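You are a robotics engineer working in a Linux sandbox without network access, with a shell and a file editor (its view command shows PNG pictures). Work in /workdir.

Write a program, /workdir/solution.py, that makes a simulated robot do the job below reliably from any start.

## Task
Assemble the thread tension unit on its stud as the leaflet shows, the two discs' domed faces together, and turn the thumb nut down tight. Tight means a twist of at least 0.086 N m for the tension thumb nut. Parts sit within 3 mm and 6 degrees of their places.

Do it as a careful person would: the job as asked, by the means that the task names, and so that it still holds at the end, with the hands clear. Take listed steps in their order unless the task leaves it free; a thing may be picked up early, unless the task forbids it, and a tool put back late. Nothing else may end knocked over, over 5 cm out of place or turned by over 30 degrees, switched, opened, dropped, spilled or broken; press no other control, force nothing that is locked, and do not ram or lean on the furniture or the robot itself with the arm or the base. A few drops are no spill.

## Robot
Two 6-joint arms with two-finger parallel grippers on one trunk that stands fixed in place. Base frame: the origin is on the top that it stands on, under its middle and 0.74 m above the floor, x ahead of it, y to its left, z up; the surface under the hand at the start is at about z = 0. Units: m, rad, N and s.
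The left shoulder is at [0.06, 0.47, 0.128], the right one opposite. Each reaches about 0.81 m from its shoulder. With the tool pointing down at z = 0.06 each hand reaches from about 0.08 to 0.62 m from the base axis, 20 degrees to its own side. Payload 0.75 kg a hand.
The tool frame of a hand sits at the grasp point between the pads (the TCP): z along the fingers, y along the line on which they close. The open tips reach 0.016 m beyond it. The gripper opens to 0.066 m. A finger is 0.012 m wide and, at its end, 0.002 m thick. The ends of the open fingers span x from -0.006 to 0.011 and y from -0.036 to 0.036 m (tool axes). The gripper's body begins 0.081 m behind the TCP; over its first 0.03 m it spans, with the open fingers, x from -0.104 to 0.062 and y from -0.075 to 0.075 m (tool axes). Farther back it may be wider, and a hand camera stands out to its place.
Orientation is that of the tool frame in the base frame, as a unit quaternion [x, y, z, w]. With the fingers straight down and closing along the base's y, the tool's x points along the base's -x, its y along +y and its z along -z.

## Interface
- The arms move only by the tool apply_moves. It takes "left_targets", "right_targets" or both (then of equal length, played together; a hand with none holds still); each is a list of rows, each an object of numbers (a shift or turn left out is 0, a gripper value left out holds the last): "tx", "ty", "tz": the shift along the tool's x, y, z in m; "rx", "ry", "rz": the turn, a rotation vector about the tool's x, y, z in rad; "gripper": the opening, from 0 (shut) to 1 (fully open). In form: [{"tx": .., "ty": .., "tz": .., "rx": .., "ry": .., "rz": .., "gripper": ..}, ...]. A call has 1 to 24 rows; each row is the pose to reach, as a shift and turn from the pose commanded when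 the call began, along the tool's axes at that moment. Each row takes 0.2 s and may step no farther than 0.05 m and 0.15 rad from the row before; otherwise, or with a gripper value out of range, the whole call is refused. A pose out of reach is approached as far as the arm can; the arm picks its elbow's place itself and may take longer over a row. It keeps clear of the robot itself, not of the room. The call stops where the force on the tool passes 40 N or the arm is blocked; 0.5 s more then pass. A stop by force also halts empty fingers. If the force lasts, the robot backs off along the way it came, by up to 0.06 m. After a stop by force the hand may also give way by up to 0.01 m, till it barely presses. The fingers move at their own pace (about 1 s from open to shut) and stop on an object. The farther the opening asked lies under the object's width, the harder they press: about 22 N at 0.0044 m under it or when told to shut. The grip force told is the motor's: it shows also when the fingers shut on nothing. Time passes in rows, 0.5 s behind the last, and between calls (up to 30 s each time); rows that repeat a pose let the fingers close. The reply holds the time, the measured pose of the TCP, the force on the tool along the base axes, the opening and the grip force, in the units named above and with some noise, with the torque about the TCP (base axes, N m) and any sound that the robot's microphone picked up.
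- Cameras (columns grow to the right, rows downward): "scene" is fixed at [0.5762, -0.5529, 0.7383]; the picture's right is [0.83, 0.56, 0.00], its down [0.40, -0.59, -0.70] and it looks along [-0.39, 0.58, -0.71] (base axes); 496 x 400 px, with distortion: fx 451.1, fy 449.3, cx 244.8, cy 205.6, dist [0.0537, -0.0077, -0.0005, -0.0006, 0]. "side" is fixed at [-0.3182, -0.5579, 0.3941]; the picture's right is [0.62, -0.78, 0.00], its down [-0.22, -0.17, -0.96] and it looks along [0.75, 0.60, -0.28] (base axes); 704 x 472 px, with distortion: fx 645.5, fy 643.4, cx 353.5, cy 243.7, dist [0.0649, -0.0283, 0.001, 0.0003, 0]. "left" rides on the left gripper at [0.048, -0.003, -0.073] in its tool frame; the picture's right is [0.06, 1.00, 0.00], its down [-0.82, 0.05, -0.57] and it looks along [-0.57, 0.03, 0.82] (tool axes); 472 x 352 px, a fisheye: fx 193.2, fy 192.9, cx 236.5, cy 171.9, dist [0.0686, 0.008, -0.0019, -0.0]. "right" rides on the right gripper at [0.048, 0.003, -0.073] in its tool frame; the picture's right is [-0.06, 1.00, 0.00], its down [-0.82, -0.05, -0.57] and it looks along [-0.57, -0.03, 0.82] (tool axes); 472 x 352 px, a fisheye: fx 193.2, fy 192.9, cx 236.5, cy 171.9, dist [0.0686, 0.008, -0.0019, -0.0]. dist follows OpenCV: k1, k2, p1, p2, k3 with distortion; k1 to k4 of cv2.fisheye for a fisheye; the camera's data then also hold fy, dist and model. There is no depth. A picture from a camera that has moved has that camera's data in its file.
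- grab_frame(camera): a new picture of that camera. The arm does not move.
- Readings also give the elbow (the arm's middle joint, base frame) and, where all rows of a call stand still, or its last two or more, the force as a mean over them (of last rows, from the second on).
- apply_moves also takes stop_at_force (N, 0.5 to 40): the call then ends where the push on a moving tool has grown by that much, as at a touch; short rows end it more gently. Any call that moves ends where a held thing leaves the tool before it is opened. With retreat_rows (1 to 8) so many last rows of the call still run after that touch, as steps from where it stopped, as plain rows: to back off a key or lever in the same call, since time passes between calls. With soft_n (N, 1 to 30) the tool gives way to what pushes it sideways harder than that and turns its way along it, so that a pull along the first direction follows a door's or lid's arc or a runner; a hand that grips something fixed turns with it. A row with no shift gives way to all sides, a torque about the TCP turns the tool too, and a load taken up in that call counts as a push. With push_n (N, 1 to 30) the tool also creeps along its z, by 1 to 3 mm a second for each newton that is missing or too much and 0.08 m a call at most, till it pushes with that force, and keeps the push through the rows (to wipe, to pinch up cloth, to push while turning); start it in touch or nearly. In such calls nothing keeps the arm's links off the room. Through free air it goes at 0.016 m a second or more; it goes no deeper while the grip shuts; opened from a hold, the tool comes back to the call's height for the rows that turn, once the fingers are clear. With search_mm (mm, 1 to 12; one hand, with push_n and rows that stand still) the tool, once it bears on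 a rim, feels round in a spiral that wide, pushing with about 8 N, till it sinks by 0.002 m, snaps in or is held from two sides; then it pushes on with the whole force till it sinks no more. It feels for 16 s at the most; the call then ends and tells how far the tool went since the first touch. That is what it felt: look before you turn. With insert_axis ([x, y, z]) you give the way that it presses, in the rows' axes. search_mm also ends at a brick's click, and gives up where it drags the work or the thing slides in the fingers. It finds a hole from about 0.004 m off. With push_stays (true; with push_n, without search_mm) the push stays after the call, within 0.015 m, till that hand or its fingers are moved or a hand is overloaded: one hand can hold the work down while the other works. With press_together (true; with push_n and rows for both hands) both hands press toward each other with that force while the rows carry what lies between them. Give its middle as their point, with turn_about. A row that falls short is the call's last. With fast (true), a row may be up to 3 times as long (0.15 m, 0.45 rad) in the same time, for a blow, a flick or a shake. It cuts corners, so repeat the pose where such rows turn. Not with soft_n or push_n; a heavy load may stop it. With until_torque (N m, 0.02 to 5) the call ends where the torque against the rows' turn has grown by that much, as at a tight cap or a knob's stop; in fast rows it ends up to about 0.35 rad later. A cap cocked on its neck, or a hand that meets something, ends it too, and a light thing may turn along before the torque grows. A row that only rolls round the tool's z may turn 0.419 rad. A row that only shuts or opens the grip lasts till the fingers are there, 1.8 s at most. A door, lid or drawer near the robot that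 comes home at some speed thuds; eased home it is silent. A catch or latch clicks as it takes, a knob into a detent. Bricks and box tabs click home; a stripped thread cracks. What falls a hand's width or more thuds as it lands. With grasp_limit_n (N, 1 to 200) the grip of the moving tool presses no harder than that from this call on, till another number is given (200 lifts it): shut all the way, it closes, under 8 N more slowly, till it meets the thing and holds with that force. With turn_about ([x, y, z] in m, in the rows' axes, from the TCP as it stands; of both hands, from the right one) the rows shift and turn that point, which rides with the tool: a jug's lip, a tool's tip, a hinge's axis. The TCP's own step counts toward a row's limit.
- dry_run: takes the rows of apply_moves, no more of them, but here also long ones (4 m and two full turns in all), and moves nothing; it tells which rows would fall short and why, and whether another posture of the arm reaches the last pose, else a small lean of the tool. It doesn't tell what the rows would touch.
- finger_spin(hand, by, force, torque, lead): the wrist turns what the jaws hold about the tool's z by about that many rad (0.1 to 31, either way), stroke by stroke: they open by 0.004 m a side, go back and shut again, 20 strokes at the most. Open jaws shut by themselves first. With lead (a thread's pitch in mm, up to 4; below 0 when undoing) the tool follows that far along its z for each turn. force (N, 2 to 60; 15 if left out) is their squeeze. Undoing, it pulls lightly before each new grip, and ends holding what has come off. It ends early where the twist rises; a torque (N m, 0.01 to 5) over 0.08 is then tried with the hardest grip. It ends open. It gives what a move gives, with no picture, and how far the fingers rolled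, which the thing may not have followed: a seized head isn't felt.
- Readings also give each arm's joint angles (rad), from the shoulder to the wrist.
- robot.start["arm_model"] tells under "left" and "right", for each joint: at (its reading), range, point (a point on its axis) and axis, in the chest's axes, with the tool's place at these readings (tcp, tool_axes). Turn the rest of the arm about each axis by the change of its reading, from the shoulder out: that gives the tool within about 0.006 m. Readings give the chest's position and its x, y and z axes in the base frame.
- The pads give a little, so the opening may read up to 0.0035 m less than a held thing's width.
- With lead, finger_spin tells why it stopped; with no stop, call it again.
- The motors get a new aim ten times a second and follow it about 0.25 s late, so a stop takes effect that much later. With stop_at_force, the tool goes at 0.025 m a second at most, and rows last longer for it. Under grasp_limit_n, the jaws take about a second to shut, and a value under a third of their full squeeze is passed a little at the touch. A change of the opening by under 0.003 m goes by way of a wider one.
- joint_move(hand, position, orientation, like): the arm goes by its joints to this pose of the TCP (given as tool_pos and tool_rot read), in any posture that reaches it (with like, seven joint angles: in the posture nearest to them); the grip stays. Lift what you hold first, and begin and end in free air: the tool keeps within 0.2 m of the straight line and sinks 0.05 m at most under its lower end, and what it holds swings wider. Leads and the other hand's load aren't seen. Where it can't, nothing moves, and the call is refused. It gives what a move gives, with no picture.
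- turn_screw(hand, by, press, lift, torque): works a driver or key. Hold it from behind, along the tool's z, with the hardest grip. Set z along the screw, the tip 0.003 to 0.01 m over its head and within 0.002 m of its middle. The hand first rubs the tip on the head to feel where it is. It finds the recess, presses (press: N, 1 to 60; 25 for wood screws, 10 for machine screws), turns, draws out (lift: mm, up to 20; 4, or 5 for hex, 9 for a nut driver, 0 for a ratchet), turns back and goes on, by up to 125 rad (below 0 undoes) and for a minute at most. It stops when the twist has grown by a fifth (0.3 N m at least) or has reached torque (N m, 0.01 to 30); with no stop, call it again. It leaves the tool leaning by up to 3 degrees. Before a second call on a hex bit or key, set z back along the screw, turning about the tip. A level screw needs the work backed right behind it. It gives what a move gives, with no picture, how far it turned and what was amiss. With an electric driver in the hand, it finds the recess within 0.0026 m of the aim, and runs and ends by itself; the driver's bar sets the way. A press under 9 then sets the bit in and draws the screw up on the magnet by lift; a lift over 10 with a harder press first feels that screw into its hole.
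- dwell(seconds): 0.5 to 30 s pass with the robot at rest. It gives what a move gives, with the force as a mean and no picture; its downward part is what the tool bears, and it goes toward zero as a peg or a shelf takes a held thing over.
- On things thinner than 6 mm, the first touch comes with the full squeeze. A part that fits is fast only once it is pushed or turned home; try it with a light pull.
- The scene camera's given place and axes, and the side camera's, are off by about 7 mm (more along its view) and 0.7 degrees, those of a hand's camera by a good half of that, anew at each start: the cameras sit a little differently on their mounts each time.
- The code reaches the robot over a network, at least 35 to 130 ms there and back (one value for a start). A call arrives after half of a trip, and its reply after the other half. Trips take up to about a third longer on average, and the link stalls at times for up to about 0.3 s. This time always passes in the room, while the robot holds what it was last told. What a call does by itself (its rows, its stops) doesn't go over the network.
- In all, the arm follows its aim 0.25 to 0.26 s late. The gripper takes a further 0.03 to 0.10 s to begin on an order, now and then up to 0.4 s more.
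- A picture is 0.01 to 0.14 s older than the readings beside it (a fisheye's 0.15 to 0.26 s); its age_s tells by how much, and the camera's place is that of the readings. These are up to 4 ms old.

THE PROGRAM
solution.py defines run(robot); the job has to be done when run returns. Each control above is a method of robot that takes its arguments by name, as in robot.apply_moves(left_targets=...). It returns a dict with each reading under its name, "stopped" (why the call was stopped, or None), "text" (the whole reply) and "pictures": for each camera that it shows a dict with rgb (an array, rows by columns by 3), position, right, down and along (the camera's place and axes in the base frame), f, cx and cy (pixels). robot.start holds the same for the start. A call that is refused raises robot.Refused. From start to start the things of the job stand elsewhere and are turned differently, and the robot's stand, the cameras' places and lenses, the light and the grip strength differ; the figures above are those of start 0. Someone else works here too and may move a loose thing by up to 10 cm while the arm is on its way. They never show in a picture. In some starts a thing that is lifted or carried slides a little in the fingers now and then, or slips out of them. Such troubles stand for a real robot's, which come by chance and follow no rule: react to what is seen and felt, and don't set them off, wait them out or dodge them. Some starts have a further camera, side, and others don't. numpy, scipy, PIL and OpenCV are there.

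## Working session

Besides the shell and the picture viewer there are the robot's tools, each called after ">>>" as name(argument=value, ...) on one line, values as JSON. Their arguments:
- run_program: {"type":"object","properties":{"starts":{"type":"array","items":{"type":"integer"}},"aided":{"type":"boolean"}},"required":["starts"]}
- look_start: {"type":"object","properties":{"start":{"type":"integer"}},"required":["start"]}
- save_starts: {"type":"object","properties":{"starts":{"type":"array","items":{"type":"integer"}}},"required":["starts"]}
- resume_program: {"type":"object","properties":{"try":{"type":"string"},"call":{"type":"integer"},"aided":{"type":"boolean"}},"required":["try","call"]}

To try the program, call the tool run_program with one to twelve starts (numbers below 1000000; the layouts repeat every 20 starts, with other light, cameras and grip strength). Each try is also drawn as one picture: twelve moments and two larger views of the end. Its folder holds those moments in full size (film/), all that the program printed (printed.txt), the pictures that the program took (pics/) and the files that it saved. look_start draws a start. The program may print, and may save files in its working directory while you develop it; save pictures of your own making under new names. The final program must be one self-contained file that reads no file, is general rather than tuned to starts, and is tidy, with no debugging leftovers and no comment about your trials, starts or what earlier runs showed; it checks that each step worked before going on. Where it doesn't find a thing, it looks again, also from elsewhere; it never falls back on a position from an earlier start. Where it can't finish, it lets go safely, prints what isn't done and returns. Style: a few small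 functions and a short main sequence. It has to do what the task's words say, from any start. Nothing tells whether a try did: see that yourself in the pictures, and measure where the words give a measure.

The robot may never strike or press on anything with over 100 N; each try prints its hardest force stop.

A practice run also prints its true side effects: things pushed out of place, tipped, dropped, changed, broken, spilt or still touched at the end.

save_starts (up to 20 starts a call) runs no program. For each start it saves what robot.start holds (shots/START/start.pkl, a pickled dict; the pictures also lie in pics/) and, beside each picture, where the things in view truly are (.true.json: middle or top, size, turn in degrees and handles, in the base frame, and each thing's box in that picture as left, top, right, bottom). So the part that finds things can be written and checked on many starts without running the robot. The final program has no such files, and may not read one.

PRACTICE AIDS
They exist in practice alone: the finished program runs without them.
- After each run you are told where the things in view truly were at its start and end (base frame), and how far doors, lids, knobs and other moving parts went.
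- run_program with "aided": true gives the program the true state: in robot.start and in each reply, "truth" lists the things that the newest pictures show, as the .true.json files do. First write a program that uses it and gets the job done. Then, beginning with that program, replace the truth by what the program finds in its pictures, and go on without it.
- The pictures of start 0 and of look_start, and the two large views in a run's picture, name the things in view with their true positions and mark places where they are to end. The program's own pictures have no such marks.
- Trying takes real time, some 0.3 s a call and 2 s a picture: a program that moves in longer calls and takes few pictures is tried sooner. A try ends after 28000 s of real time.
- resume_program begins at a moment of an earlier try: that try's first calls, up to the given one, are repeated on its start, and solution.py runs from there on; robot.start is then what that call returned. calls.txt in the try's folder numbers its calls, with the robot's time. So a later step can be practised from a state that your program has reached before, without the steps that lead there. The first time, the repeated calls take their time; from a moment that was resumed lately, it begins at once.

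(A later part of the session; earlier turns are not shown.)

>>> run_program(starts=[300,302,304,307,309,312], aided=true)

```text
start 300: the program ran to its end; ended at 1800 s after 605 calls; force stops 0; side effects: none; picture: runs/029_start300/film.png
truly, at the start (base frame, m): tension stud block middle [0.342, -0.021, 0.064], turned 45.0 degrees; spring barrel middle [0.359, 0.31, 0.021], turned -114.0 degrees; check spring middle [0.274, 0.205, 0.025], turned 0.0 degrees; thread guard middle [0.288, 0.117, 0.019], turned 15.0 degrees; tension disc middle [0.355, 0.14, 0.023], turned -90.0 degrees; tension disc middle [0.355, 0.22, 0.023], turned -90.0 degrees; release washer middle [0.265, -0.145, 0.023], turned -90.0 degrees; beehive spring middle [0.376, -0.243, 0.019], turned -127.0 degrees; stop washer middle [0.265, -0.3, 0.023], turned -90.0 degrees; numbered dial middle [0.355, -0.16, 0.018], turned -90.0 degrees; tension thumb nut middle [0.315, -0.209, 0.019], turned 16.0 degrees; tension unit board middle [0.35, -0.01, 0.014], turned -90.0 degrees; tension unit leaflet middle [0.615, 0.02, 0.133], turned -92.0 degrees; blue shorts middle [0.296, -0.545, 0.031]; grey mending basket middle [0.31, -0.544, 0.03], turned -90.0 degrees
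truly, at the end (base frame, m): tension stud block middle [0.342, -0.021, 0.064], turned 45.0 degrees; spring barrel middle [0.359, 0.31, 0.021], turned -114.0 degrees; check spring middle [0.367, 0.036, 0.019], turned -53.0 degrees; thread guard middle [0.288, 0.117, 0.019], turned 15.0 degrees; tension disc middle [0.355, 0.14, 0.023], turned -90.0 degrees; tension disc middle [0.355, 0.22, 0.023], turned -90.0 degrees; release washer middle [0.265, -0.145, 0.023], turned -90.0 degrees; beehive spring middle [0.376, -0.243, 0.019], turned -127.0 degrees; stop washer middle [0.265, -0.3, 0.023], turned -90.0 degrees; numbered dial middle [0.254, 0.023, 0.018], turned -155.0 degrees; tension thumb nut middle [0.231, -0.049, 0.019], turned 8.0 degrees; blue shorts middle [0.296, -0.545, 0.031]; tension unit board middle [0.35, -0.01, 0.014], turned -90.0 degrees; grey mending basket middle [0.31, -0.544, 0.03], turned -90.0 degrees; red t-shirt middle [0.315, 0.525, 0.036]; cream mending basket middle [0.31, 0.524, 0.03], turned -90.0 degrees
82 Trying again: the numbered dial has slipped out of the fingers.
285 Trying again: the numbered dial has slipped out of the fingers.
291 Trying again: the numbered dial is not on the stud.
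404 Trying again: the thumb nut has slipped out of the fingers.
460 Trying again: the thumb nut has slipped out of the fingers.
554 Trying again: the check spring has slipped out of the fingers.
605 LAB FAIL check spring 1 Capped() T[367,36,19] y-53 t90

start 302: the program ran to its end; ended at 1334 s after 355 calls; force stops 0; side effects: tn release is still touched; picture: runs/029_start302/film.png
truly, at the start (base frame, m): tension stud block middle [0.268, 0.015, 0.064], turned -79.0 degrees; spring barrel middle [0.42, 0.147, 0.021], turned -115.0 degrees; check spring middle [0.274, 0.205, 0.025], turned 0.0 degrees; thread guard middle [0.237, 0.355, 0.019], turned -164.0 degrees; tension disc middle [0.355, 0.14, 0.023], turned -90.0 degrees; tension disc middle [0.355, 0.22, 0.023], turned -90.0 degrees; release washer middle [0.265, -0.145, 0.023], turned -90.0 degrees; beehive spring middle [0.356, -0.118, 0.019], turned -92.0 degrees; stop washer middle [0.265, -0.3, 0.023], turned -90.0 degrees; numbered dial middle [0.355, -0.16, 0.018], turned -90.0 degrees; tension thumb nut middle [0.396, -0.008, 0.019], turned 76.0 degrees; tension unit board middle [0.35, -0.01, 0.014], turned -90.0 degrees; tension unit leaflet middle [0.616, 0.001, 0.133], turned -90.0 degrees; blue shorts middle [0.296, -0.545, 0.031]; red t-shirt middle [0.315, 0.525, 0.036]; grey mending basket middle [0.31, -0.544, 0.03], turned -90.0 degrees
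truly, at the end (base frame, m): tension stud block middle [0.268, 0.015, 0.064], turned -79.0 degrees; spring barrel middle [0.42, 0.147, 0.021], turned -115.0 degrees; check spring middle [0.274, 0.205, 0.025], turned 0.0 degrees; thread guard middle [0.237, 0.355, 0.019], turned -163.0 degrees; tension disc middle [0.355, 0.14, 0.023], turned -90.0 degrees; tension disc middle [0.355, 0.22, 0.023], turned -90.0 degrees; release washer middle [0.237, -0.158, 0.038], turned 80.0 degrees; beehive spring middle [0.356, -0.118, 0.019], turned -92.0 degrees; stop washer middle [0.265, -0.3, 0.023], turned -90.0 degrees; numbered dial middle [0.355, -0.16, 0.018], turned -90.0 degrees; tension thumb nut middle [0.396, -0.008, 0.019], turned 76.0 degrees; tension unit board middle [0.35, -0.01, 0.014], turned -90.0 degrees; red t-shirt middle [0.315, 0.525, 0.036]; cream mending basket middle [0.31, 0.524, 0.03], turned -90.0 degrees; folded red t-shirt middle [0.065, 0.7, 0.031], turned -89.0 degrees; blue shorts middle [0.296, -0.545, 0.031]
86 Trying again: the release washer has slipped out of the fingers.
355 capped

start 304: the program ran to its end; ended at 1717 s after 561 calls; force stops 0; side effects: none; picture: runs/029_start304/film.png
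truly, at the start (base frame, m): tension stud block middle [0.379, 0.022, 0.064], turned -80.0 degrees; spring barrel middle [0.298, 0.078, 0.021], turned 125.0 degrees; check spring middle [0.274, 0.205, 0.025], turned 0.0 degrees; thread guard middle [0.096, 0.237, 0.007], turned -143.0 degrees; tension disc middle [0.355, 0.14, 0.023], turned -90.0 degrees; tension disc middle [0.355, 0.22, 0.023], turned -90.0 degrees; release washer middle [0.265, -0.145, 0.023], turned -90.0 degrees; beehive spring middle [0.42, -0.297, 0.019], turned 102.0 degrees; stop washer middle [0.265, -0.3, 0.023], turned -90.0 degrees; numbered dial middle [0.355, -0.16, 0.018], turned -90.0 degrees; tension thumb nut middle [0.225, -0.16, 0.019], turned -110.0 degrees; tension unit board middle [0.35, -0.01, 0.014], turned -90.0 degrees; tension unit leaflet middle [0.613, 0.027, 0.133], turned -92.0 degrees; red t-shirt middle [0.315, 0.526, 0.036]; blue shorts middle [0.296, -0.545, 0.031]; cream mending basket middle [0.31, 0.524, 0.03], turned -90.0 degrees
truly, at the end (base frame, m): tension stud block middle [0.379, 0.022, 0.064], turned -80.0 degrees; spring barrel middle [0.273, 0.006, 0.025], turned -118.0 degrees; check spring middle [0.274, 0.205, 0.025], turned 0.0 degrees; thread guard middle [0.096, 0.237, 0.007], turned -143.0 degrees; tension disc middle [0.355, 0.14, 0.023], turned -90.0 degrees; tension disc middle [0.355, 0.22, 0.023], turned -90.0 degrees; release washer middle [0.265, -0.145, 0.023], turned -90.0 degrees; beehive spring middle [0.278, -0.011, 0.019], turned 134.0 degrees; stop washer middle [0.265, -0.3, 0.023], turned -90.0 degrees; numbered dial middle [0.355, -0.16, 0.018], turned -90.0 degrees; tension thumb nut middle [0.225, -0.16, 0.019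], turned -110.0 degrees; tension unit board middle [0.35, -0.01, 0.014], turned -90.0 degrees; blue shorts middle [0.296, -0.545, 0.031]; grey mending basket middle [0.31, -0.544, 0.03], turned -90.0 degrees; tension unit leaflet middle [0.613, 0.027, 0.133], turned -92.0 degrees; folded blue shorts middle [0.07, -0.722, 0.023], turned -90.0 degrees
82 Trying again: the beehive spring has slipped out of the fingers.
139 Trying again: the beehive spring has slipped out of the fingers.
315 Trying again: the spring barrel has slipped out of the fingers.
322 Trying again: the spring barrel is not on the stud.
468 Trying again: the spring barrel has slipped out of the fingers.
561 LAB FAIL spring barrel 2 Capped() T[273,6,25] y-118 t90

start 307: the program ran to its end; ended at 1921 s after 622 calls; force stops 0; side effects: none; picture: runs/029_start307/film.png
truly, at the start (base frame, m): tension stud block middle [0.213, -0.067, 0.064], turned -165.0 degrees; spring barrel middle [0.366, 0.094, 0.021], turned -43.0 degrees; check spring middle [0.274, 0.205, 0.025], turned 0.0 degrees; thread guard middle [0.371, 0.042, 0.019], turned -4.0 degrees; tension disc middle [0.355, 0.14, 0.023], turned -90.0 degrees; tension disc middle [0.355, 0.22, 0.023], turned -90.0 degrees; release washer middle [0.265, -0.145, 0.023], turned -90.0 degrees; beehive spring middle [0.287, -0.358, 0.019], turned -21.0 degrees; stop washer middle [0.265, -0.3, 0.023], turned -90.0 degrees; numbered dial middle [0.355, -0.16, 0.018], turned -90.0 degrees; tension thumb nut middle [0.389, -0.262, 0.019], turned -152.0 degrees; tension unit board middle [0.35, -0.01, 0.014], turned -90.0 degrees; tension unit leaflet middle [0.619, -0.02, 0.133], turned -89.0 degrees; blue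 shorts middle [0.296, -0.545, 0.031]; grey mending basket middle [0.31, -0.544, 0.03], turned -90.0 degrees
truly, at the end (base frame, m): tension stud block middle [0.213, -0.067, 0.064], turned -165.0 degrees; spring barrel middle [0.366, 0.094, 0.021], turned -43.0 degrees; check spring middle [0.274, 0.205, 0.025], turned 0.0 degrees; thread guard middle [0.312, 0.0, 0.019], turned 1.0 degrees; tension disc middle [0.355, 0.14, 0.023], turned -90.0 degrees; tension disc middle [0.355, 0.22, 0.023], turned -90.0 degrees; release washer middle [0.265, -0.145, 0.023], turned -90.0 degrees; beehive spring middle [0.249, -0.233, 0.02], turned 50.0 degrees; stop washer middle [0.265, -0.3, 0.023], turned -90.0 degrees; numbered dial middle [0.355, -0.16, 0.018], turned -90.0 degrees; tension thumb nut middle [0.389, -0.262, 0.019], turned -152.0 degrees; tension unit board middle [0.35, -0.01, 0.014], turned -90.0 degrees; red t-shirt middle [0.315, 0.525, 0.036]; cream mending basket middle [0.31, 0.524, 0.03], turned -90.0 degrees; folded red t-shirt middle [0.065, 0.7, 0.031], turned -89.0 degrees; folded red t-shirt middle [0.075, 0.704, 0.01], turned -91.0 degrees
87 Trying again: the thread guard has slipped out of the fingers.
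146 Trying again: the thread guard has slipped out of the fingers.
442 Trying again: the beehive spring has slipped out of the fingers.
516 Trying again: the beehive spring is not in the fingers.
569 Trying again: the beehive spring is not in the fingers.
622 LAB FAIL beehive spring 1 Capped() T[249,-233,20] y50 t110

start 309: the program ran to its end; ended at 1790 s after 608 calls; force stops 0; side effects: none; picture: runs/029_start309/film.png
truly, at the start (base frame, m): tension stud block middle [0.355, 0.02, 0.064], turned -136.0 degrees; spring barrel middle [0.23, 0.072, 0.021], turned -4.0 degrees; check spring middle [0.274, 0.205, 0.025], turned 0.0 degrees; thread guard middle [0.209, 0.195, 0.019], turned 93.0 degrees; tension disc middle [0.355, 0.14, 0.023], turned -90.0 degrees; tension disc middle [0.355, 0.22, 0.023], turned -90.0 degrees; release washer middle [0.265, -0.145, 0.023], turned -90.0 degrees; beehive spring middle [0.393, -0.085, 0.019], turned -118.0 degrees; stop washer middle [0.265, -0.3, 0.023], turned -90.0 degrees; numbered dial middle [0.355, -0.16, 0.018], turned -90.0 degrees; tension thumb nut middle [0.438, -0.177, 0.019], turned -141.0 degrees; tension unit board middle [0.35, -0.01, 0.014], turned -90.0 degrees; tension unit leaflet middle [0.605, -0.01, 0.133], turned -90.0 degrees; blue shorts middle [0.296, -0.545, 0.031]; grey mending basket middle [0.31, -0.544, 0.03], turned -90.0 degrees
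truly, at the end (base frame, m): tension stud block middle [0.355, 0.02, 0.064], turned -136.0 degrees; spring barrel middle [0.23, 0.072, 0.021], turned -4.0 degrees; check spring middle [0.256, 0.17, 0.016], turned 154.0 degrees; thread guard middle [0.209, 0.195, 0.019], turned 93.0 degrees; tension disc middle [0.355, 0.14, 0.023], turned -90.0 degrees; tension disc middle [0.355, 0.22, 0.023], turned -90.0 degrees; release washer middle [0.351, -0.028, 0.042], turned -100.0 degrees; beehive spring middle [0.393, -0.085, 0.019], turned -118.0 degrees; stop washer middle [0.265, -0.3, 0.023], turned -90.0 degrees; numbered dial middle [0.355, -0.16, 0.018], turned -90.0 degrees; tension thumb nut middle [0.445, -0.094, 0.019], turned -138.0 degrees; tension unit board middle [0.35, -0.01, 0.014], turned -90.0 degrees; red t-shirt middle [0.315, 0.526, 0.036]; cream mending basket middle [0.31, 0.524, 0.03], turned -90.0 degrees; tension unit leaflet middle [0.605, -0.01, 0.133], turned -90.0 degrees; folded red t-shirt middle [0.065, 0.7, 0.031], turned -89.0 degrees
92 Trying again: the check spring has slipped out of the fingers.
132 Trying again: the check spring cannot be taken up as it lies.
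172 Trying again: the check spring cannot be taken up as it lies.
212 Trying again: the check spring cannot be taken up as it lies.
252 Trying again: the check spring cannot be taken up as it lies.
292 Trying again: the check spring cannot be taken up as it lies.
332 Trying again: the check spring cannot be taken up as it lies.
361 LAB FAIL check spring 1 Capped() T[256,170,16] y154 t180
416 Trying again: the release washer has slipped out of the fingers.
474 Trying again: the release washer has slipped out of the fingers.
608 LAB FAIL release washer 2 Capped() T[351,-28,42] y-100 t0

start 312: the program ran to its end; ended at 2331 s after 875 calls; force stops 0; side effects: none; picture: runs/029_start312/film.png
truly, at the start (base frame, m): tension stud block middle [0.256, 0.031, 0.064], turned 88.0 degrees; spring barrel middle [0.383, 0.014, 0.021], turned 122.0 degrees; check spring middle [0.274, 0.205, 0.025], turned 0.0 degrees; thread guard middle [0.41, 0.288, 0.019], turned -124.0 degrees; tension disc middle [0.355, 0.14, 0.023], turned -90.0 degrees; tension disc middle [0.355, 0.22, 0.023], turned -90.0 degrees; release washer middle [0.265, -0.145, 0.023], turned -90.0 degrees; beehive spring middle [0.353, -0.24, 0.019], turned 136.0 degrees; stop washer middle [0.265, -0.3, 0.023], turned -90.0 degrees; numbered dial middle [0.355, -0.16, 0.018], turned -90.0 degrees; tension thumb nut middle [0.371, -0.04, 0.019], turned 105.0 degrees; tension unit board middle [0.35, -0.01, 0.014], turned -90.0 degrees; tension unit leaflet middle [0.614, -0.01, 0.133], turned -90.0 degrees; blue shorts middle [0.296, -0.545, 0.031]
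truly, at the end (base frame, m): tension stud block middle [0.256, 0.031, 0.064], turned 88.0 degrees; spring barrel middle [0.383, 0.014, 0.021], turned 122.0 degrees; check spring middle [0.295, 0.112, 0.016], turned 8.0 degrees; thread guard middle [0.41, 0.288, 0.019], turned -124.0 degrees; tension disc middle [0.336, 0.117, 0.014], turned 24.0 degrees; tension disc middle [0.355, 0.22, 0.023], turned -90.0 degrees; release washer middle [0.265, -0.145, 0.023], turned -90.0 degrees; beehive spring middle [0.353, -0.24, 0.019], turned 136.0 degrees; stop washer middle [0.265, -0.3, 0.023], turned -90.0 degrees; numbered dial middle [0.279, -0.014, 0.046], turned -82.0 degrees; tension thumb nut middle [0.284, -0.074, 0.019], turned 160.0 degrees; tension unit board middle [0.35, -0.01, 0.014], turned -90.0 degrees; blue shorts middle [0.296, -0.545, 0.031]; grey mending basket middle [0.31, -0.544, 0.03], turned -90.0 degrees; folded blue shorts middle [0.07, -0.722, 0.023], turned -90.0 degrees; tension unit leaflet middle [0.614, -0.01, 0.133], turned -90.0 degrees
89 Trying again: the check spring has slipped out of the fingers.
150 Trying again: the check spring has slipped out of the fingers.
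189 Trying again: the check spring cannot be taken up as it lies.
229 Trying again: the check spring cannot be taken up as it lies.
269 Trying again: the check spring cannot be taken up as it lies.
309 Trying again: the check spring cannot be taken up as it lies.
349 Trying again: the check spring cannot be taken up as it lies.
389 Trying again: the check spring cannot be taken up as it lies.
419 LAB FAIL check spring 2 Capped() T[295,112,16] y8 t180
447 Trying again: the thumb nut has slipped out of the fingers.
503 Trying again: the thumb nut has slipped out of the fingers.
587 Trying again: the lower disc has slipped out of the fingers.
645 Trying again: the lower disc has slipped out of the fingers.
652 LAB lower disc ended on stud
683 Trying again: the numbered dial has slipped out of the fingers.
741 Trying again: the numbered dial has slipped out of the fingers.
875 LAB FAIL numbered dial 2 Capped() T[279,-14,46] y-82 t0
```

```bash
cd /workdir; for s in 300 302 304; do echo "=== $s"; grep -v "miss \|^ *[0-9]* ==\|slipped" runs/029_start$s/trace.txt | sed -E 's/ +/ /g; s/survey: ([0-9]+) spots.* cpu/SV \1 cpu/; s/\[[-0-9.,]+\] (sw)/\1/' | cut -c1-135 | head -60; done
```

```text
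=== 300
 57 SV 12 cpu 22
 67 #27 exam [356,-160] numbered dial [357,-159,19] t0 T[355,-160,18] y-90 t0 | numbe 63 0.75; lower 29 0.65;
 69 pick right x0 lean 0 turn 45 tool t0 > #30 w33.6
 77 #31 bring sw-0 s82 w33.6 at t1 T[355,-160,40] y-90 t0
 79 TEXT heard: thud
 80 DROPPED numbered dial at [348,-51,170]
 112 SV 11 cpu 36
 122 #49 exam [356,140] lower disc [356,140,24] t0 T[355,140,23] y-90 t0 | lower 47 0.80; upper 43 0.79;
 132 #52 exam [356,220] upper disc [355,220,23] t0 T[355,220,23] y-90 t180 | upper 93 0.93; lower 84 0.93;
 142 #55 exam [266,204] check spring [275,205,25] t0 T[274,205,25] y0 t0 | check 29 0.63; upper -8 0.33;
 152 #58 exam [282,116] thread guard [290,116,19] t0 T[288,117,19] y15 t0 | threa 75 0.80; lower 37 0.70;
 162 #61 exam [358,310] spring barrel [359,310,22] t0 T[359,310,21] y-114 t0 | sprin 58 0.75; stop 4 0.45;
 172 #64 exam [266,280] | check 0 0.40; check/ 0 0.40;
 183 #67 exam [266,-224] | stop -4 0.36; check/ -12 0.27;
 193 #70 exam [268,-144] release washer [267,-144,23] t0 T[265,-145,23] y-90 t0 | relea 42 0.78; thumb 23 0.57;
 206 #73 exam [356,9] | lower/ -2 0.36; check -3 0.37;
 218 #76 exam [331,9] | lower/ -0 0.41; numbe/ -3 0.35;
 231 #79 exam [313,-8] | lower/ -5 0.21; upper/ -9 0.33;
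 243 #82 exam [313,-33] | lower/ -5 0.34; upper/ -6 0.28;
 254 #85 exam [331,-51] | numbe 10 0.46; lower/ -2 0.37;
 266 #88 exam [356,-51] numbered dial [358,-51,48] t9 T[356,-51,47] y-34 t9 | numbe/ 70 0.88; lower/ 18 0.61;
 268 pick right x0 lean 10 turn 90 tool t17 > #91 w32.5
 280 #92 bring sw-9 s87 w32.5 at t8 T[356,-51,69] y-34 t10
 280 LAB ok numbered dial 200 calls T[356,-51,69] y-34 t10
 282 TEXT heard: thud
 283 DROPPED numbered dial at [350,-31,170]
 291 #95 SEAT -17 0.27 best -8 0.35 [3,-3,120] y143 t143 Trel[-1,-70,12] t180 want 81 T[342,-21,64] y45 t0
 291 !! Trying again: the numbered dial is not on the stud.
 323 SV 12 cpu 362
 333 #112 exam [394,-68] numbered dial [393,-71,19] t180 T[391,-71,18] y155 t180 | numbe 41 0.71; upper -7 0.33;
 335 pick right x0 lean 170 turn -15 tool t10 > #115 w33.3
 348 #116 bring sw-170 s97 w33.3 at t179 T[390,-71,38] y155 t179
 348 handover right
 352 #117 hand_over sw-170 s67 w33.3 at t82 T[284,14,231] y-166 t82
 354 pick left x0 lean 0 turn 60 tool t82 > #120 w33.1
 371 #121 bring sw-1 s81 w33.1 at t83 T[283,15,235] y-166 t82
 371 LAB ok numbered dial 88 calls T[283,15,235] y-166 t82
 376 put down [256,22,12] y0 t0
 387 #124 exam [318,-208] thumb nut [317,-209,18] t0 T[315,-209,19] y16 t0 | thumb 61 0.84; relea 17 0.56;
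 389 pick right x0 lean 0 turn 45 tool t0 > #127 w23.3
 399 #128 bring sw-0 s80 w23.3 at t1 T[314,-209,42] y16 t1
 401 TEXT heard: thud
 402 DROPPED thumb nut at [327,-150,170]
 434 SV 12 cpu 396
 443 #146 exam [324,-152] thumb nut [323,-152,18] t0 T[321,-153,19] y-1 t0 | thumb 62 0.85; relea 15 0.54;
 445 pick right x0 lean 0 turn 60 tool t0 > #149 w23.7
 455 #150 bring sw-0 s73 w23.7 at t1 T[322,-153,42] y-1 t0
 455 LAB ok thumb nut 53 calls T[322,-153,42] y-1 t0
 457 TEXT heard: thud
 458 DROPPED thumb nut at [331,-114,170]
 490 SV 12 cpu 413
 499 #168 exam [328,-114] thumb nut [327,-116,18] t0 T[325,-116,19] y9 t0 | thumb 53 0.78; relea 9 0.48;
 501 pick right x0 lean 0 turn 15 tool t0 > #171 w23.6
 510 #172 bring sw-1 s77 w23.6 at t1 T[325,-117,40] y9 t1
 510 LAB ok thumb nut 52 calls T[325,-117,40] y9 t1
 514 put down [232,-50,12] y0 t0
 517 pick left x0 lean 0 turn 180 tool t0 > #175 w14.6
 528 #176 bring sw1 s69 w14.6 at t1 T[275,205,50] y0 t0
 532 put down [400,70,12] y-0 t0
 536 pick right x0 lean 30 turn -0 tool t30 > #179 w14.4
=== 302
 59 SV 13 cpu 24
 68 #27 exam [258,-144] release washer [255,-145,22] t0 T[265,-145,23] y-90 t0 | relea 44 0.80; thumb 25 0.58;
 70 pick right x0 lean 0 turn 60 tool t0 > #30 w20.4
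 81 #31 bring sw1 s81 w20.4 at t0 T[265,-145,46] y-90 t0
 83 TEXT heard: thud
 84 DROPPED release washer at [257,-34,170]
 116 SV 13 cpu 43
 125 #49 exam [262,-82] | relea -11 0.29; relea/ -12 0.27;
 135 #52 exam [386,-8] thumb nut [384,-8,17] t0 T[396,-8,19] y76 t0 | thumb 57 0.81; relea 19 0.57;
 145 #55 exam [236,356] thread guard [229,355,19] t0 T[237,355,19] y-163 t0 | threa 78 0.79; lower 31 0.65;
 155 #58 exam [258,280] | check/ -3 0.37; check -4 0.37;
 165 #61 exam [256,204] check spring [265,204,26] t0 T[274,205,25] y0 t0 | check 30 0.64; relea -3 0.37;
 175 #64 exam [348,218] upper disc [346,219,23] t0 T[355,220,23] y-90 t180 | upper 94 0.94; lower 85 0.94;
 185 #67 exam [346,138] lower disc [346,139,23] t0 T[355,140,23] y-90 t0 | lower 46 0.78; upper 41 0.78;
 196 #70 exam [256,-226] | stop -4 0.36; relea/ -12 0.29;
 206 #73 exam [344,-160] numbered dial [345,-159,17] t0 T[355,-160,18] y-90 t0 | numbe 73 0.81; lower 26 0.62;
 218 #76 exam [276,-12] | check 2 0.18; relea/ -1 0.45;
 233 #79 exam [290,8] | relea/ -5 0.17; thumb/ -9 0.24;
 245 #82 exam [285,33] | lower -5 0.31; threa/ -6 0.41;
 258 #85 exam [264,46] | relea/ -2 0.35; lower -9 0.22;
 269 #88 exam [240,42] | relea/ -5 0.29; thumb/ -9 0.30;
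 281 #91 exam [226,21] | relea/ -5 0.69; threa/ -6 0.48;
 294 #94 exam [231,-3] | relea/ -1 0.37; thumb/ -8 0.29;
 305 #97 exam [251,-17] | check 0 0.15; relea 0 0.00;
 336 SV 13 cpu 480
 345 #114 exam [226,-158] release washer [226,-157,14] t0 T[236,-157,14] y81 t180 | relea 45 0.81; thumb -7 0.38;
 347 pick right x0 lean 0 turn 45 tool t0 > #117 w20.4
 355 #118 bring sw-0 s72 w20.4 at t0 T[237,-158,38] y80 t180
 355 LAB ok release washer 271 calls T[237,-158,38] y80 t180
 355 !! capped
 355 end cpu 491 real 1704
=== 304
 58 SV 12 cpu 24
 67 #27 exam [420,-294] beehive spring [423,-293,21] t0 T[420,-297,19] y102 t0 | beehi 27 0.71; stop 17 0.59;
 69 pick right x0 lean 10 turn 30 tool t10 > #30 w19.3
 77 #31 bring sw-10 s68 w19.3 at t1 T[419,-297,43] y102 t1
 79 TEXT heard: thud
 80 DROPPED beehive spring at [388,-46,170]
 112 SV 13 cpu 36
 121 #49 exam [386,-48] beehive spring [386,-48,19] t0 T[388,-51,19] y144 t0 | beehi 23 0.66; stop 12 0.54;
 123 pick right x0 lean 10 turn 75 tool t10 > #52 w19.5
 134 #53 bring sw-11 s56 w19.5 at t2 T[388,-51,38] y145 t1
 134 LAB ok beehive spring 54 calls T[388,-51,38] y145 t1
 135 STOP stopped in row 8 (right hand): the held thing left the tool; the commanded pose is now the measured one
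 137 DROPPED beehive spring at [382,-9,170]
 170 SV 11 cpu 48
 180 #71 exam [296,78] spring barrel [298,80,20] t0 T[298,78,21] y125 t0 | sprin 57 0.74; upper 5 0.45;
 191 #74 exam [268,-298] stop washer [269,-296,24] t0 T[265,-300,23] y-90 t0 | stop 29 0.71; beehi 18 0.64;
 202 #77 exam [354,222] upper disc [352,223,24] t0 T[355,220,23] y-90 t180 | upper 95 0.92; lower 86 0.92;
 213 #80 exam [356,-156] numbered dial [356,-156,19] t0 T[355,-160,18] y-90 t0 | numbe 58 0.72; lower 28 0.63;
 224 #83 exam [354,142] lower disc [353,142,24] t0 T[355,140,23] y-90 t0 | lower 42 0.75; upper 38 0.75;
 234 #86 exam [264,206] check spring [272,206,26] t0 T[274,205,25] y0 t0 | check 34 0.65; beehi 12 0.53;
 247 #89 exam [395,-2] beehive spring [407,-11,48] t107 T[409,-15,48] y20 t111 | beehi/ 14 0.60; stop 11 0.53;
 251 pick right x0 lean 110 turn 150 tool t8 > #92 w19.3
 263 #93 bring sw110 s61 w19.3 at t106 T[408,-16,68] y16 t111
 263 handover right
 267 #94 hand_over sw110 s59 w19.3 at t57 T[299,7,228] y-10 t59
 269 pick left x0 lean 0 turn -120 tool t56 > #97 w19.5
 289 #98 bring sw3 s73 w19.5 at t55 T[298,7,234] y-10 t59
 289 LAB ok beehive spring 152 calls T[298,7,234] y-10 t59
 297 put down [280,-2,12] y0 t0
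 298 pick left x0 lean 0 turn -90 tool t0 > #101 w24.7
 310 #102 bring sw-1 s68 w24.7 at t1 T[298,78,43] y125 t1
 312 TEXT heard: thud
 313 DROPPED spring barrel at [367,30,170]
 322 #105 SEAT -10 0.30 best -3 0.36 [-9,5,107] y80 t13 Trel[-27,-19,29] t8 want 31 T[379,22,64] y-80 t0
 322 !! Trying again: the spring barrel is not on the stud.
 353 SV 11 cpu 130
 363 #122 exam [262,282] | check 2 0.42; sprin/ -2 0.38;
 374 #125 exam [268,-142] release washer [267,-142,23] t0 T[265,-145,23] y-90 t0 | relea 40 0.77; thumb 15 0.51;
 384 #128 exam [268,-222] | stop -4 0.36; check/ -12 0.27;
 396 #131 exam [396,-2] | stop / -2 0.33; stop -3 0.23;
 411 #134 exam [410,18] | upper 0 0.13; stop -4 0.08;
 423 #137 exam [406,43] | check -1 0.00; stop -2 0.37;
 436 #140 exam [385,57] | upper -6 0.28; stop / -7 0.30;
 448 #143 exam [361,53] spring barrel [356,47,50] t0 T[356,45,50] y119 t8 | sprin 35 0.61; upper 3 0.42;
 450 pick left x0 lean 0 turn -60 tool t0 > #146 w25.1
 463 #147 bring sw6 s74 w25.1 at t7 T[355,46,70] y119 t7
 463 LAB ok spring barrel 150 calls T[355,46,70] y119 t7
 464 STOP stopped in row 8 (left hand): the held thing left the tool; the commanded pose is now the measured one
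 466 DROPPED spring barrel at [363,40,170]
 498 SV 11 cpu 379
 509 #165 exam [396,-2] | stop / 4 0.40; stop 1 0.14;
 524 #168 exam [410,18] | lower/ -5 0.35; sprin/ -7 0.33;
 536 #171 exam [406,43] | check 2 0.20; stop -1 0.40;
 549 #174 exam [386,57] | stop / -4 0.28; stop -7 0.19;
 561 #177 exam [361,53] | stop / -2 0.35; lower/ -3 0.35;
 561 !! LAB FAIL spring barrel 2 Capped() T[273,6,25] y-118 t90
 561 end cpu 529 real 2058
```

```bash
cd /workdir; for s in 307 309 312; do echo "=== $s"; grep -v "miss \|^ *[0-9]* ==\|slipped\|thud" runs/029_start$s/trace.txt | sed -E 's/ +/ /g; s/survey: ([0-9]+) spots.* cpu/SV \1 cpu/; s/\[[-0-9.,]+\] (sw)/\1/; s/Trying again: //' | awk '{k=$0; sub(/^ *[0-9]+ (#[0-9]+ )?/,"",k); k=substr(k,1,14); if(c[k]++<2||k~/DROP|LAB|pick|bring/)print}' | cut -c1-130 | head -58; done; tail -12 runs/029_start300/trace.txt | cut -c1-130
```

```text
=== 307
 58 SV 13 cpu 23
 67 #27 exam [364,40] thread guard [370,40,19] t0 T[371,42,19] y-4 t0 | threa 70 0.76; lower 30 0.64;
 69 pick left x28.7 lean 0 turn -0 tool t0 > #30 w11.2
 82 #31 bring sw0 s86 w11.2 at t1 T[370,42,39] y-5 t0
 85 DROPPED thread guard at [325,1,170]
 116 SV 14 cpu 38
 126 #49 exam [310,26] thread guard [312,21,18] t0 T[313,22,19] y-57 t0 | threa 74 0.78; lower 35 0.68;
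 128 pick left x28.7 lean 0 turn 0 tool t0 > #52 w11.3
 141 #53 bring sw1 s88 w11.3 at t1 T[313,24,39] y-57 t0
 141 LAB ok thread guard 56 calls T[313,24,39] y-57 t0
 144 DROPPED thread guard at [220,-54,170]
 175 SV 14 cpu 55
 184 #71 exam [266,-144] release washer [262,-145,22] t0 T[265,-145,23] y-90 t0 | relea 44 0.81; thumb 21 0.55;
 194 #74 exam [190,-130] | stop / 5 0.46; lower 3 0.48;
 204 #77 exam [388,-262] thumb nut [386,-264,18] t0 T[389,-262,19] y-152 t0 | thumb 65 0.87; relea 18 0.57;
 215 #80 exam [144,116] | stop / -14 0.16; stop -27 0.07;
 225 #83 exam [270,280] | check -3 0.38; stop -4 0.36;
 236 #86 exam [196,-6] | threa 7 0.49; stop 0 0.40;
 246 #89 exam [262,-224] | stop / -1 0.39; stop -8 0.30;
 257 #92 exam [268,204] check spring [278,203,26] t0 T[274,205,25] y0 t0 | check 28 0.62; upper -9 0.32;
 267 #95 exam [360,218] upper disc [359,217,24] t0 T[355,220,23] y-90 t180 | upper 93 0.93; lower 84 0.93;
 277 #98 exam [358,138] lower disc [357,138,24] t0 T[355,140,23] y-90 t0 | lower 45 0.77; upper 41 0.77;
 288 #101 exam [352,-160] numbered dial [352,-161,19] t0 T[355,-160,18] y-90 t0 | numbe 76 0.81; lower 30 0.65;
 300 #104 exam [185,-87] | relea 2 0.29; threa 1 0.41;
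 312 #107 exam [207,-99] | relea/ -1 0.38; thumb/ -3 0.36;
 324 #110 exam [231,-93] | relea/ -4 0.43; check -5 0.35;
 336 #113 exam [243,-72] | threa 1 0.51; lower -2 0.07;
 349 #116 exam [237,-48] | threa -1 0.21; relea -6 0.35;
 362 #119 exam [216,-35] thread guard [205,-33,47] t10 T[208,-33,47] y-57 t9 | threa/ 65 0.79; lower 32 0.66;
 367 pick left x28.7 lean 20 turn 0 tool t30 > #122 w11.2
 380 #123 bring sw-20 s72 w11.2 at t8 T[208,-31,68] y-57 t8
 380 LAB ok thread guard 236 calls T[208,-31,68] y-57 t8
 385 put down [304,-2,12] y0 t0
 414 SV 15 cpu 434
 423 #140 exam [284,-358] beehive spring [283,-359,20] t0 T[287,-358,19] y-21 t0 | beehi 31 0.76; stop 19 0.61;
 425 pick right x0 lean 0 turn 60 tool t0 > #143 w19.7
 437 #144 bring sw-0 s74 w19.7 at t1 T[289,-358,44] y-21 t0
 440 DROPPED beehive spring at [226,-110,170]
 472 SV 14 cpu 442
 482 #162 exam [368,90] spring barrel [367,91,21] t0 T[366,94,21] y-43 t0 | sprin 64 0.79; lower 7 0.47;
 493 #165 exam [262,-300] stop washer [262,-301,23] t0 T[265,-300,23] y-90 t0 | stop 33 0.76; beehi 23 0.70;
 503 #168 exam [256,-232] beehive spring [250,-236,17] t180 T[252,-234,20] y34 t111 | beehi 16 0.61; stop 15 0.58;
 505 pick right x0 lean 180 turn -45 tool t0
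 516 !! the beehive spring is not in the fingers.
 546 SV 15 cpu 462
 555 #188 exam [256,-230] beehive spring [250,-234,19] t0 T[251,-233,20] y50 t110 | beehi 18 0.61; check 15 0.54;
 557 pick right x0 lean 0 turn 75 tool t0
 569 !! the beehive spring is not in the fingers.
 599 SV 13 cpu 477
 610 #208 exam [185,-87] | stop 4 0.32; stop / 3 0.51;
 622 #211 exam [206,-99] | stop / 7 0.59; beehi -3 0.35;
 622 !! LAB FAIL beehive spring 1 Capped() T[249,-233,20] y50 t110
 622 end cpu 526 real 2194
=== 309
 59 SV 12 cpu 23
 69 #27 exam [270,204] check spring [278,203,26] t0 T[274,205,25] y0 t0 | check 26 0.60; lower -11 0.31;
 72 pick left x0 lean 0 turn 180 tool t0 > #30 w14.7
 87 #31 bring sw0 s56 w14.7 at t0 T[275,203,50] y0 t2
 90 DROPPED check spring at [290,157,170]
 122 SV 13 cpu 42
 132 #49 exam [268,166] check spring [260,169,16] t180 T[256,170,16] y154 t180 | check 26 0.64; stop 3 0.43;
 132 !! the check spring cannot be taken up as it lies.
 162 SV 13 cpu 90
 172 #66 exam [268,166] check spring [260,169,16] t180 T[256,170,16] y154 t180 | check 26 0.64; stop 2 0.42;
 172 !! the check spring cannot be taken up as it lies.
 202 SV 13 cpu 128
 242 SV 13 cpu 167
 252 #100 exam [268,164] check spring [260,169,17] t173 T[256,170,16] y154 t180 | check/ 22 0.62; check 22 0.59;
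 282 SV 13 cpu 209
 292 #117 exam [268,164] check spring [260,168,16] t180 T[256,170,16] y154 t180 | check 32 0.68; stop -0 0.40;
 322 SV 13 cpu 249
 361 !! LAB FAIL check spring 1 Capped() T[256,170,16] y154 t180
 391 SV 13 cpu 288
 400 #164 exam [270,-144] release washer [268,-144,23] t0 T[265,-145,23] y-90 t0 | relea 39 0.75; thumb 15 0.51;
 402 pick right x0 lean 10 turn 60 tool t10 > #167 w20.5
 411 #168 bring sw-10 s75 w20.5 at t1 T[265,-146,48] y-90 t0
 414 DROPPED release washer at [319,-53,170]
 446 SV 14 cpu 306
 455 #186 exam [320,-58] release washer [319,-57,14] t0 T[317,-57,14] y-96 t0 | relea 54 0.89; thumb -17 0.28;
 457 pick right x0 lean 10 turn 60 tool t10 > #189 w20.6
 469 #190 bring sw-10 s74 w20.6 at t0 T[316,-57,35] y-96 t0
 469 LAB ok release washer 55 calls T[316,-57,35] y-96 t0
 472 DROPPED release washer at [346,-5,170]
 504 SV 13 cpu 324
 514 #208 exam [216,186] thread guard [214,193,19] t0 T[209,195,19] y93 t0 | threa 73 0.77; lower 33 0.67;
 524 #211 exam [270,278] | check -1 0.39; check/ -6 0.35;
 534 #214 exam [360,138] lower disc [359,138,22] t0 T[355,140,23] y-90 t0 | lower 47 0.79; upper 42 0.79;
 544 #217 exam [362,218] upper disc [360,218,22] t0 T[355,220,23] y-90 t180 | upper 90 0.91; lower 82 0.91;
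 555 #220 exam [444,-178] | relea/ -19 0.13; thumb/ -30 0.09;
 565 #223 exam [270,-226] | stop -7 0.31; relea/ -8 0.33;
 586 #229 exam [270,204] | relea/ -4 0.35; check/ -5 0.35;
 596 #232 exam [234,70] spring barrel [234,71,20] t0 T[230,72,21] y-4 t0 | sprin 59 0.75; upper 6 0.47;
 608 #235 exam [344,-11] release washer [353,-28,42] t0 T[351,-28,42] y-100 t0 | relea 47 0.83; lower -6 0.22;
 608 !! LAB FAIL release washer 2 Capped() T[351,-28,42] y-100 t0
 608 end cpu 538 real 2087
=== 312
 59 SV 13 cpu 23
 69 #27 exam [264,206] check spring [272,205,25] t0 T[274,205,25] y0 t0 | check 29 0.63; upper -9 0.32;
 72 pick left x0 lean 0 turn 180 tool t0 > #30 w14.4
 84 #31 bring sw0 s67 w14.4 at t0 T[275,203,50] y1 t0
 87 DROPPED check spring at [259,164,170]
 119 SV 14 cpu 41
 129 #49 exam [256,176] check spring [261,183,17] t0 T[263,183,18] y59 t5 | check 39 0.70; stop 5 0.46;
 131 pick left x0 lean 0 turn -180 tool t0 > #52 w14.6
 145 #53 bring sw-0 s63 w14.6 at t1 T[264,183,42] y59 t5
 145 LAB ok check spring 58 calls T[264,183,42] y59 t5
 148 DROPPED check spring at [254,124,170]
 179 SV 14 cpu 54
 189 #71 exam [284,110] check spring [292,112,16] t180 T[295,112,16] y8 t180 | check 31 0.68; stop 0 0.40;
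 189 !! the check spring cannot be taken up as it lies.
 219 SV 14 cpu 87
 229 #88 exam [284,110] check spring [292,111,16] t180 T[295,112,16] y8 t180 | check 31 0.68; stop 4 0.45;
 229 !! the check spring cannot be taken up as it lies.
 259 SV 13 cpu 118
 299 SV 13 cpu 145
 309 #122 exam [282,110] check spring [292,111,16] t180 T[295,112,16] y8 t180 | check 29 0.66; stop 4 0.44;
 339 SV 13 cpu 175
 379 SV 14 cpu 210
 419 SV 13 cpu 244
 419 !! LAB FAIL check spring 2 Capped() T[295,112,16] y8 t180
 428 #173 exam [370,-38] thumb nut [368,-38,17] t0 T[371,-40,19] y105 t0 | thumb 51 0.77; relea 16 0.54;
 430 pick right x0 lean 0 turn 60 tool t0 > #176 w23.8
 442 #177 bring sw-1 s75 w23.8 at t1 T[371,-41,38] y104 t0
 445 DROPPED thumb nut at [299,6,170]
 477 SV 13 cpu 260
 487 #195 exam [358,2] thumb nut [355,2,17] t0 T[358,1,19] y121 t0 | thumb 45 0.73; relea 10 0.50;
 490 pick right x0 lean 0 turn 45 tool t0 > #198 w23.6
 498 #199 bring sw-0 s68 w23.6 at t1 T[359,1,38] y121 t0
 498 LAB ok thumb nut 53 calls T[359,1,38] y121 t0
 501 DROPPED thumb nut at [312,17,170]
 533 SV 13 cpu 275
 543 #217 exam [310,14] thumb nut [310,15,18] t0 T[313,16,19] y130 t0 | thumb 57 0.88; relea 16 0.57;
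 545 pick left x0 lean 10 turn 15 tool t10 > #220 w23.5
 557 #221 bring sw10 s67 w23.5 at t1 T[313,17,38] y130 t0
 557 LAB ok thumb nut 56 calls T[313,17,38] y130 t0
 561 put down [280,-74,12] y30 t0
 571 #224 exam [354,138] lower disc [353,139,22] t0 T[355,140,23] y-90 t0 | lower 43 0.76; upper 39 0.76;
 573 pick left x0 lean 0 turn -45 tool t0 > #227 w28.9
 582 #228 bring sw0 s78 w28.9 at t0 T[356,140,45] y-90 t0
 585 DROPPED lower disc at [328,107,170]
 616 SV 14 cpu 306
 626 #246 exam [326,108] lower disc [325,108,13] t0 T[328,108,14] y-114 t0 | lower 57 0.87; upper 52 0.87;
 628 pick left x0 lean 0 turn 0 tool t0 > #249 w28.3
 640 #250 bring sw1 s75 w28.3 at t1 T[328,107,37] y-114 t1
 640 LAB ok lower disc 55 calls T[328,107,37] y-114 t1
 643 DROPPED lower disc at [264,38,170]
 652 #253 SEAT -17 0.20 best -16 0.22 [0,0,60] y0 t0 Trel[89,-77,0] t0 want 51 T[256,31,64] y88 t0
 652 !! LAB lower disc ended on stud
 664 #256 exam [354,-158] numbered dial [355,-158,18] t0 T[355,-160,18] y-90 t0 | numbe 56 0.71; upper 29 0.66;
 666 pick right x0 lean 0 turn 45 tool t0 > #259 w33.5
 678 #260 bring sw-2 s80 w33.5 at t1 T[356,-160,43] y-90 t0
 681 DROPPED numbered dial at [294,-36,170]
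 713 SV 13 cpu 329
 722 #278 exam [290,-44] numbered dial [291,-40,17] t0 T[294,-42,18] y-66 t0 | numbe 70 0.79; upper 31 0.69;
 536   pick right x0 lean 30 turn -0 tool t30 > #179 w14.4
 547       miss right [-1,0,-8] pick<advance q [1.2,1.2,0.4,-0.5,1.4,1.3]
 548    #180 bring  [7.8,-0.2,17.4] sw-30 s60 w14.4 at t1 T[408,71,33] y0 t1
 551    TEXT heard: thud
 552   DROPPED check spring at [367,20,170]
 552 == check spring cpu 430 real 1876
 554 !! Trying again: the check spring has slipped out of the fingers.
 585 survey: 13 spots; block [344,-21,12] y45 t0 T[342,-21,64] y45 t0 cpu 433
 595   #198 exam [284,280] | check/ -4 0.39; check -6 0.34;
 605   #201 exam [266,204] | check -3 0.37; check/ -4 0.36;
 605 !! LAB FAIL check spring 1 Capped() T[367,36,19] y-53 t90
 605 end cpu 522 real 2123
```

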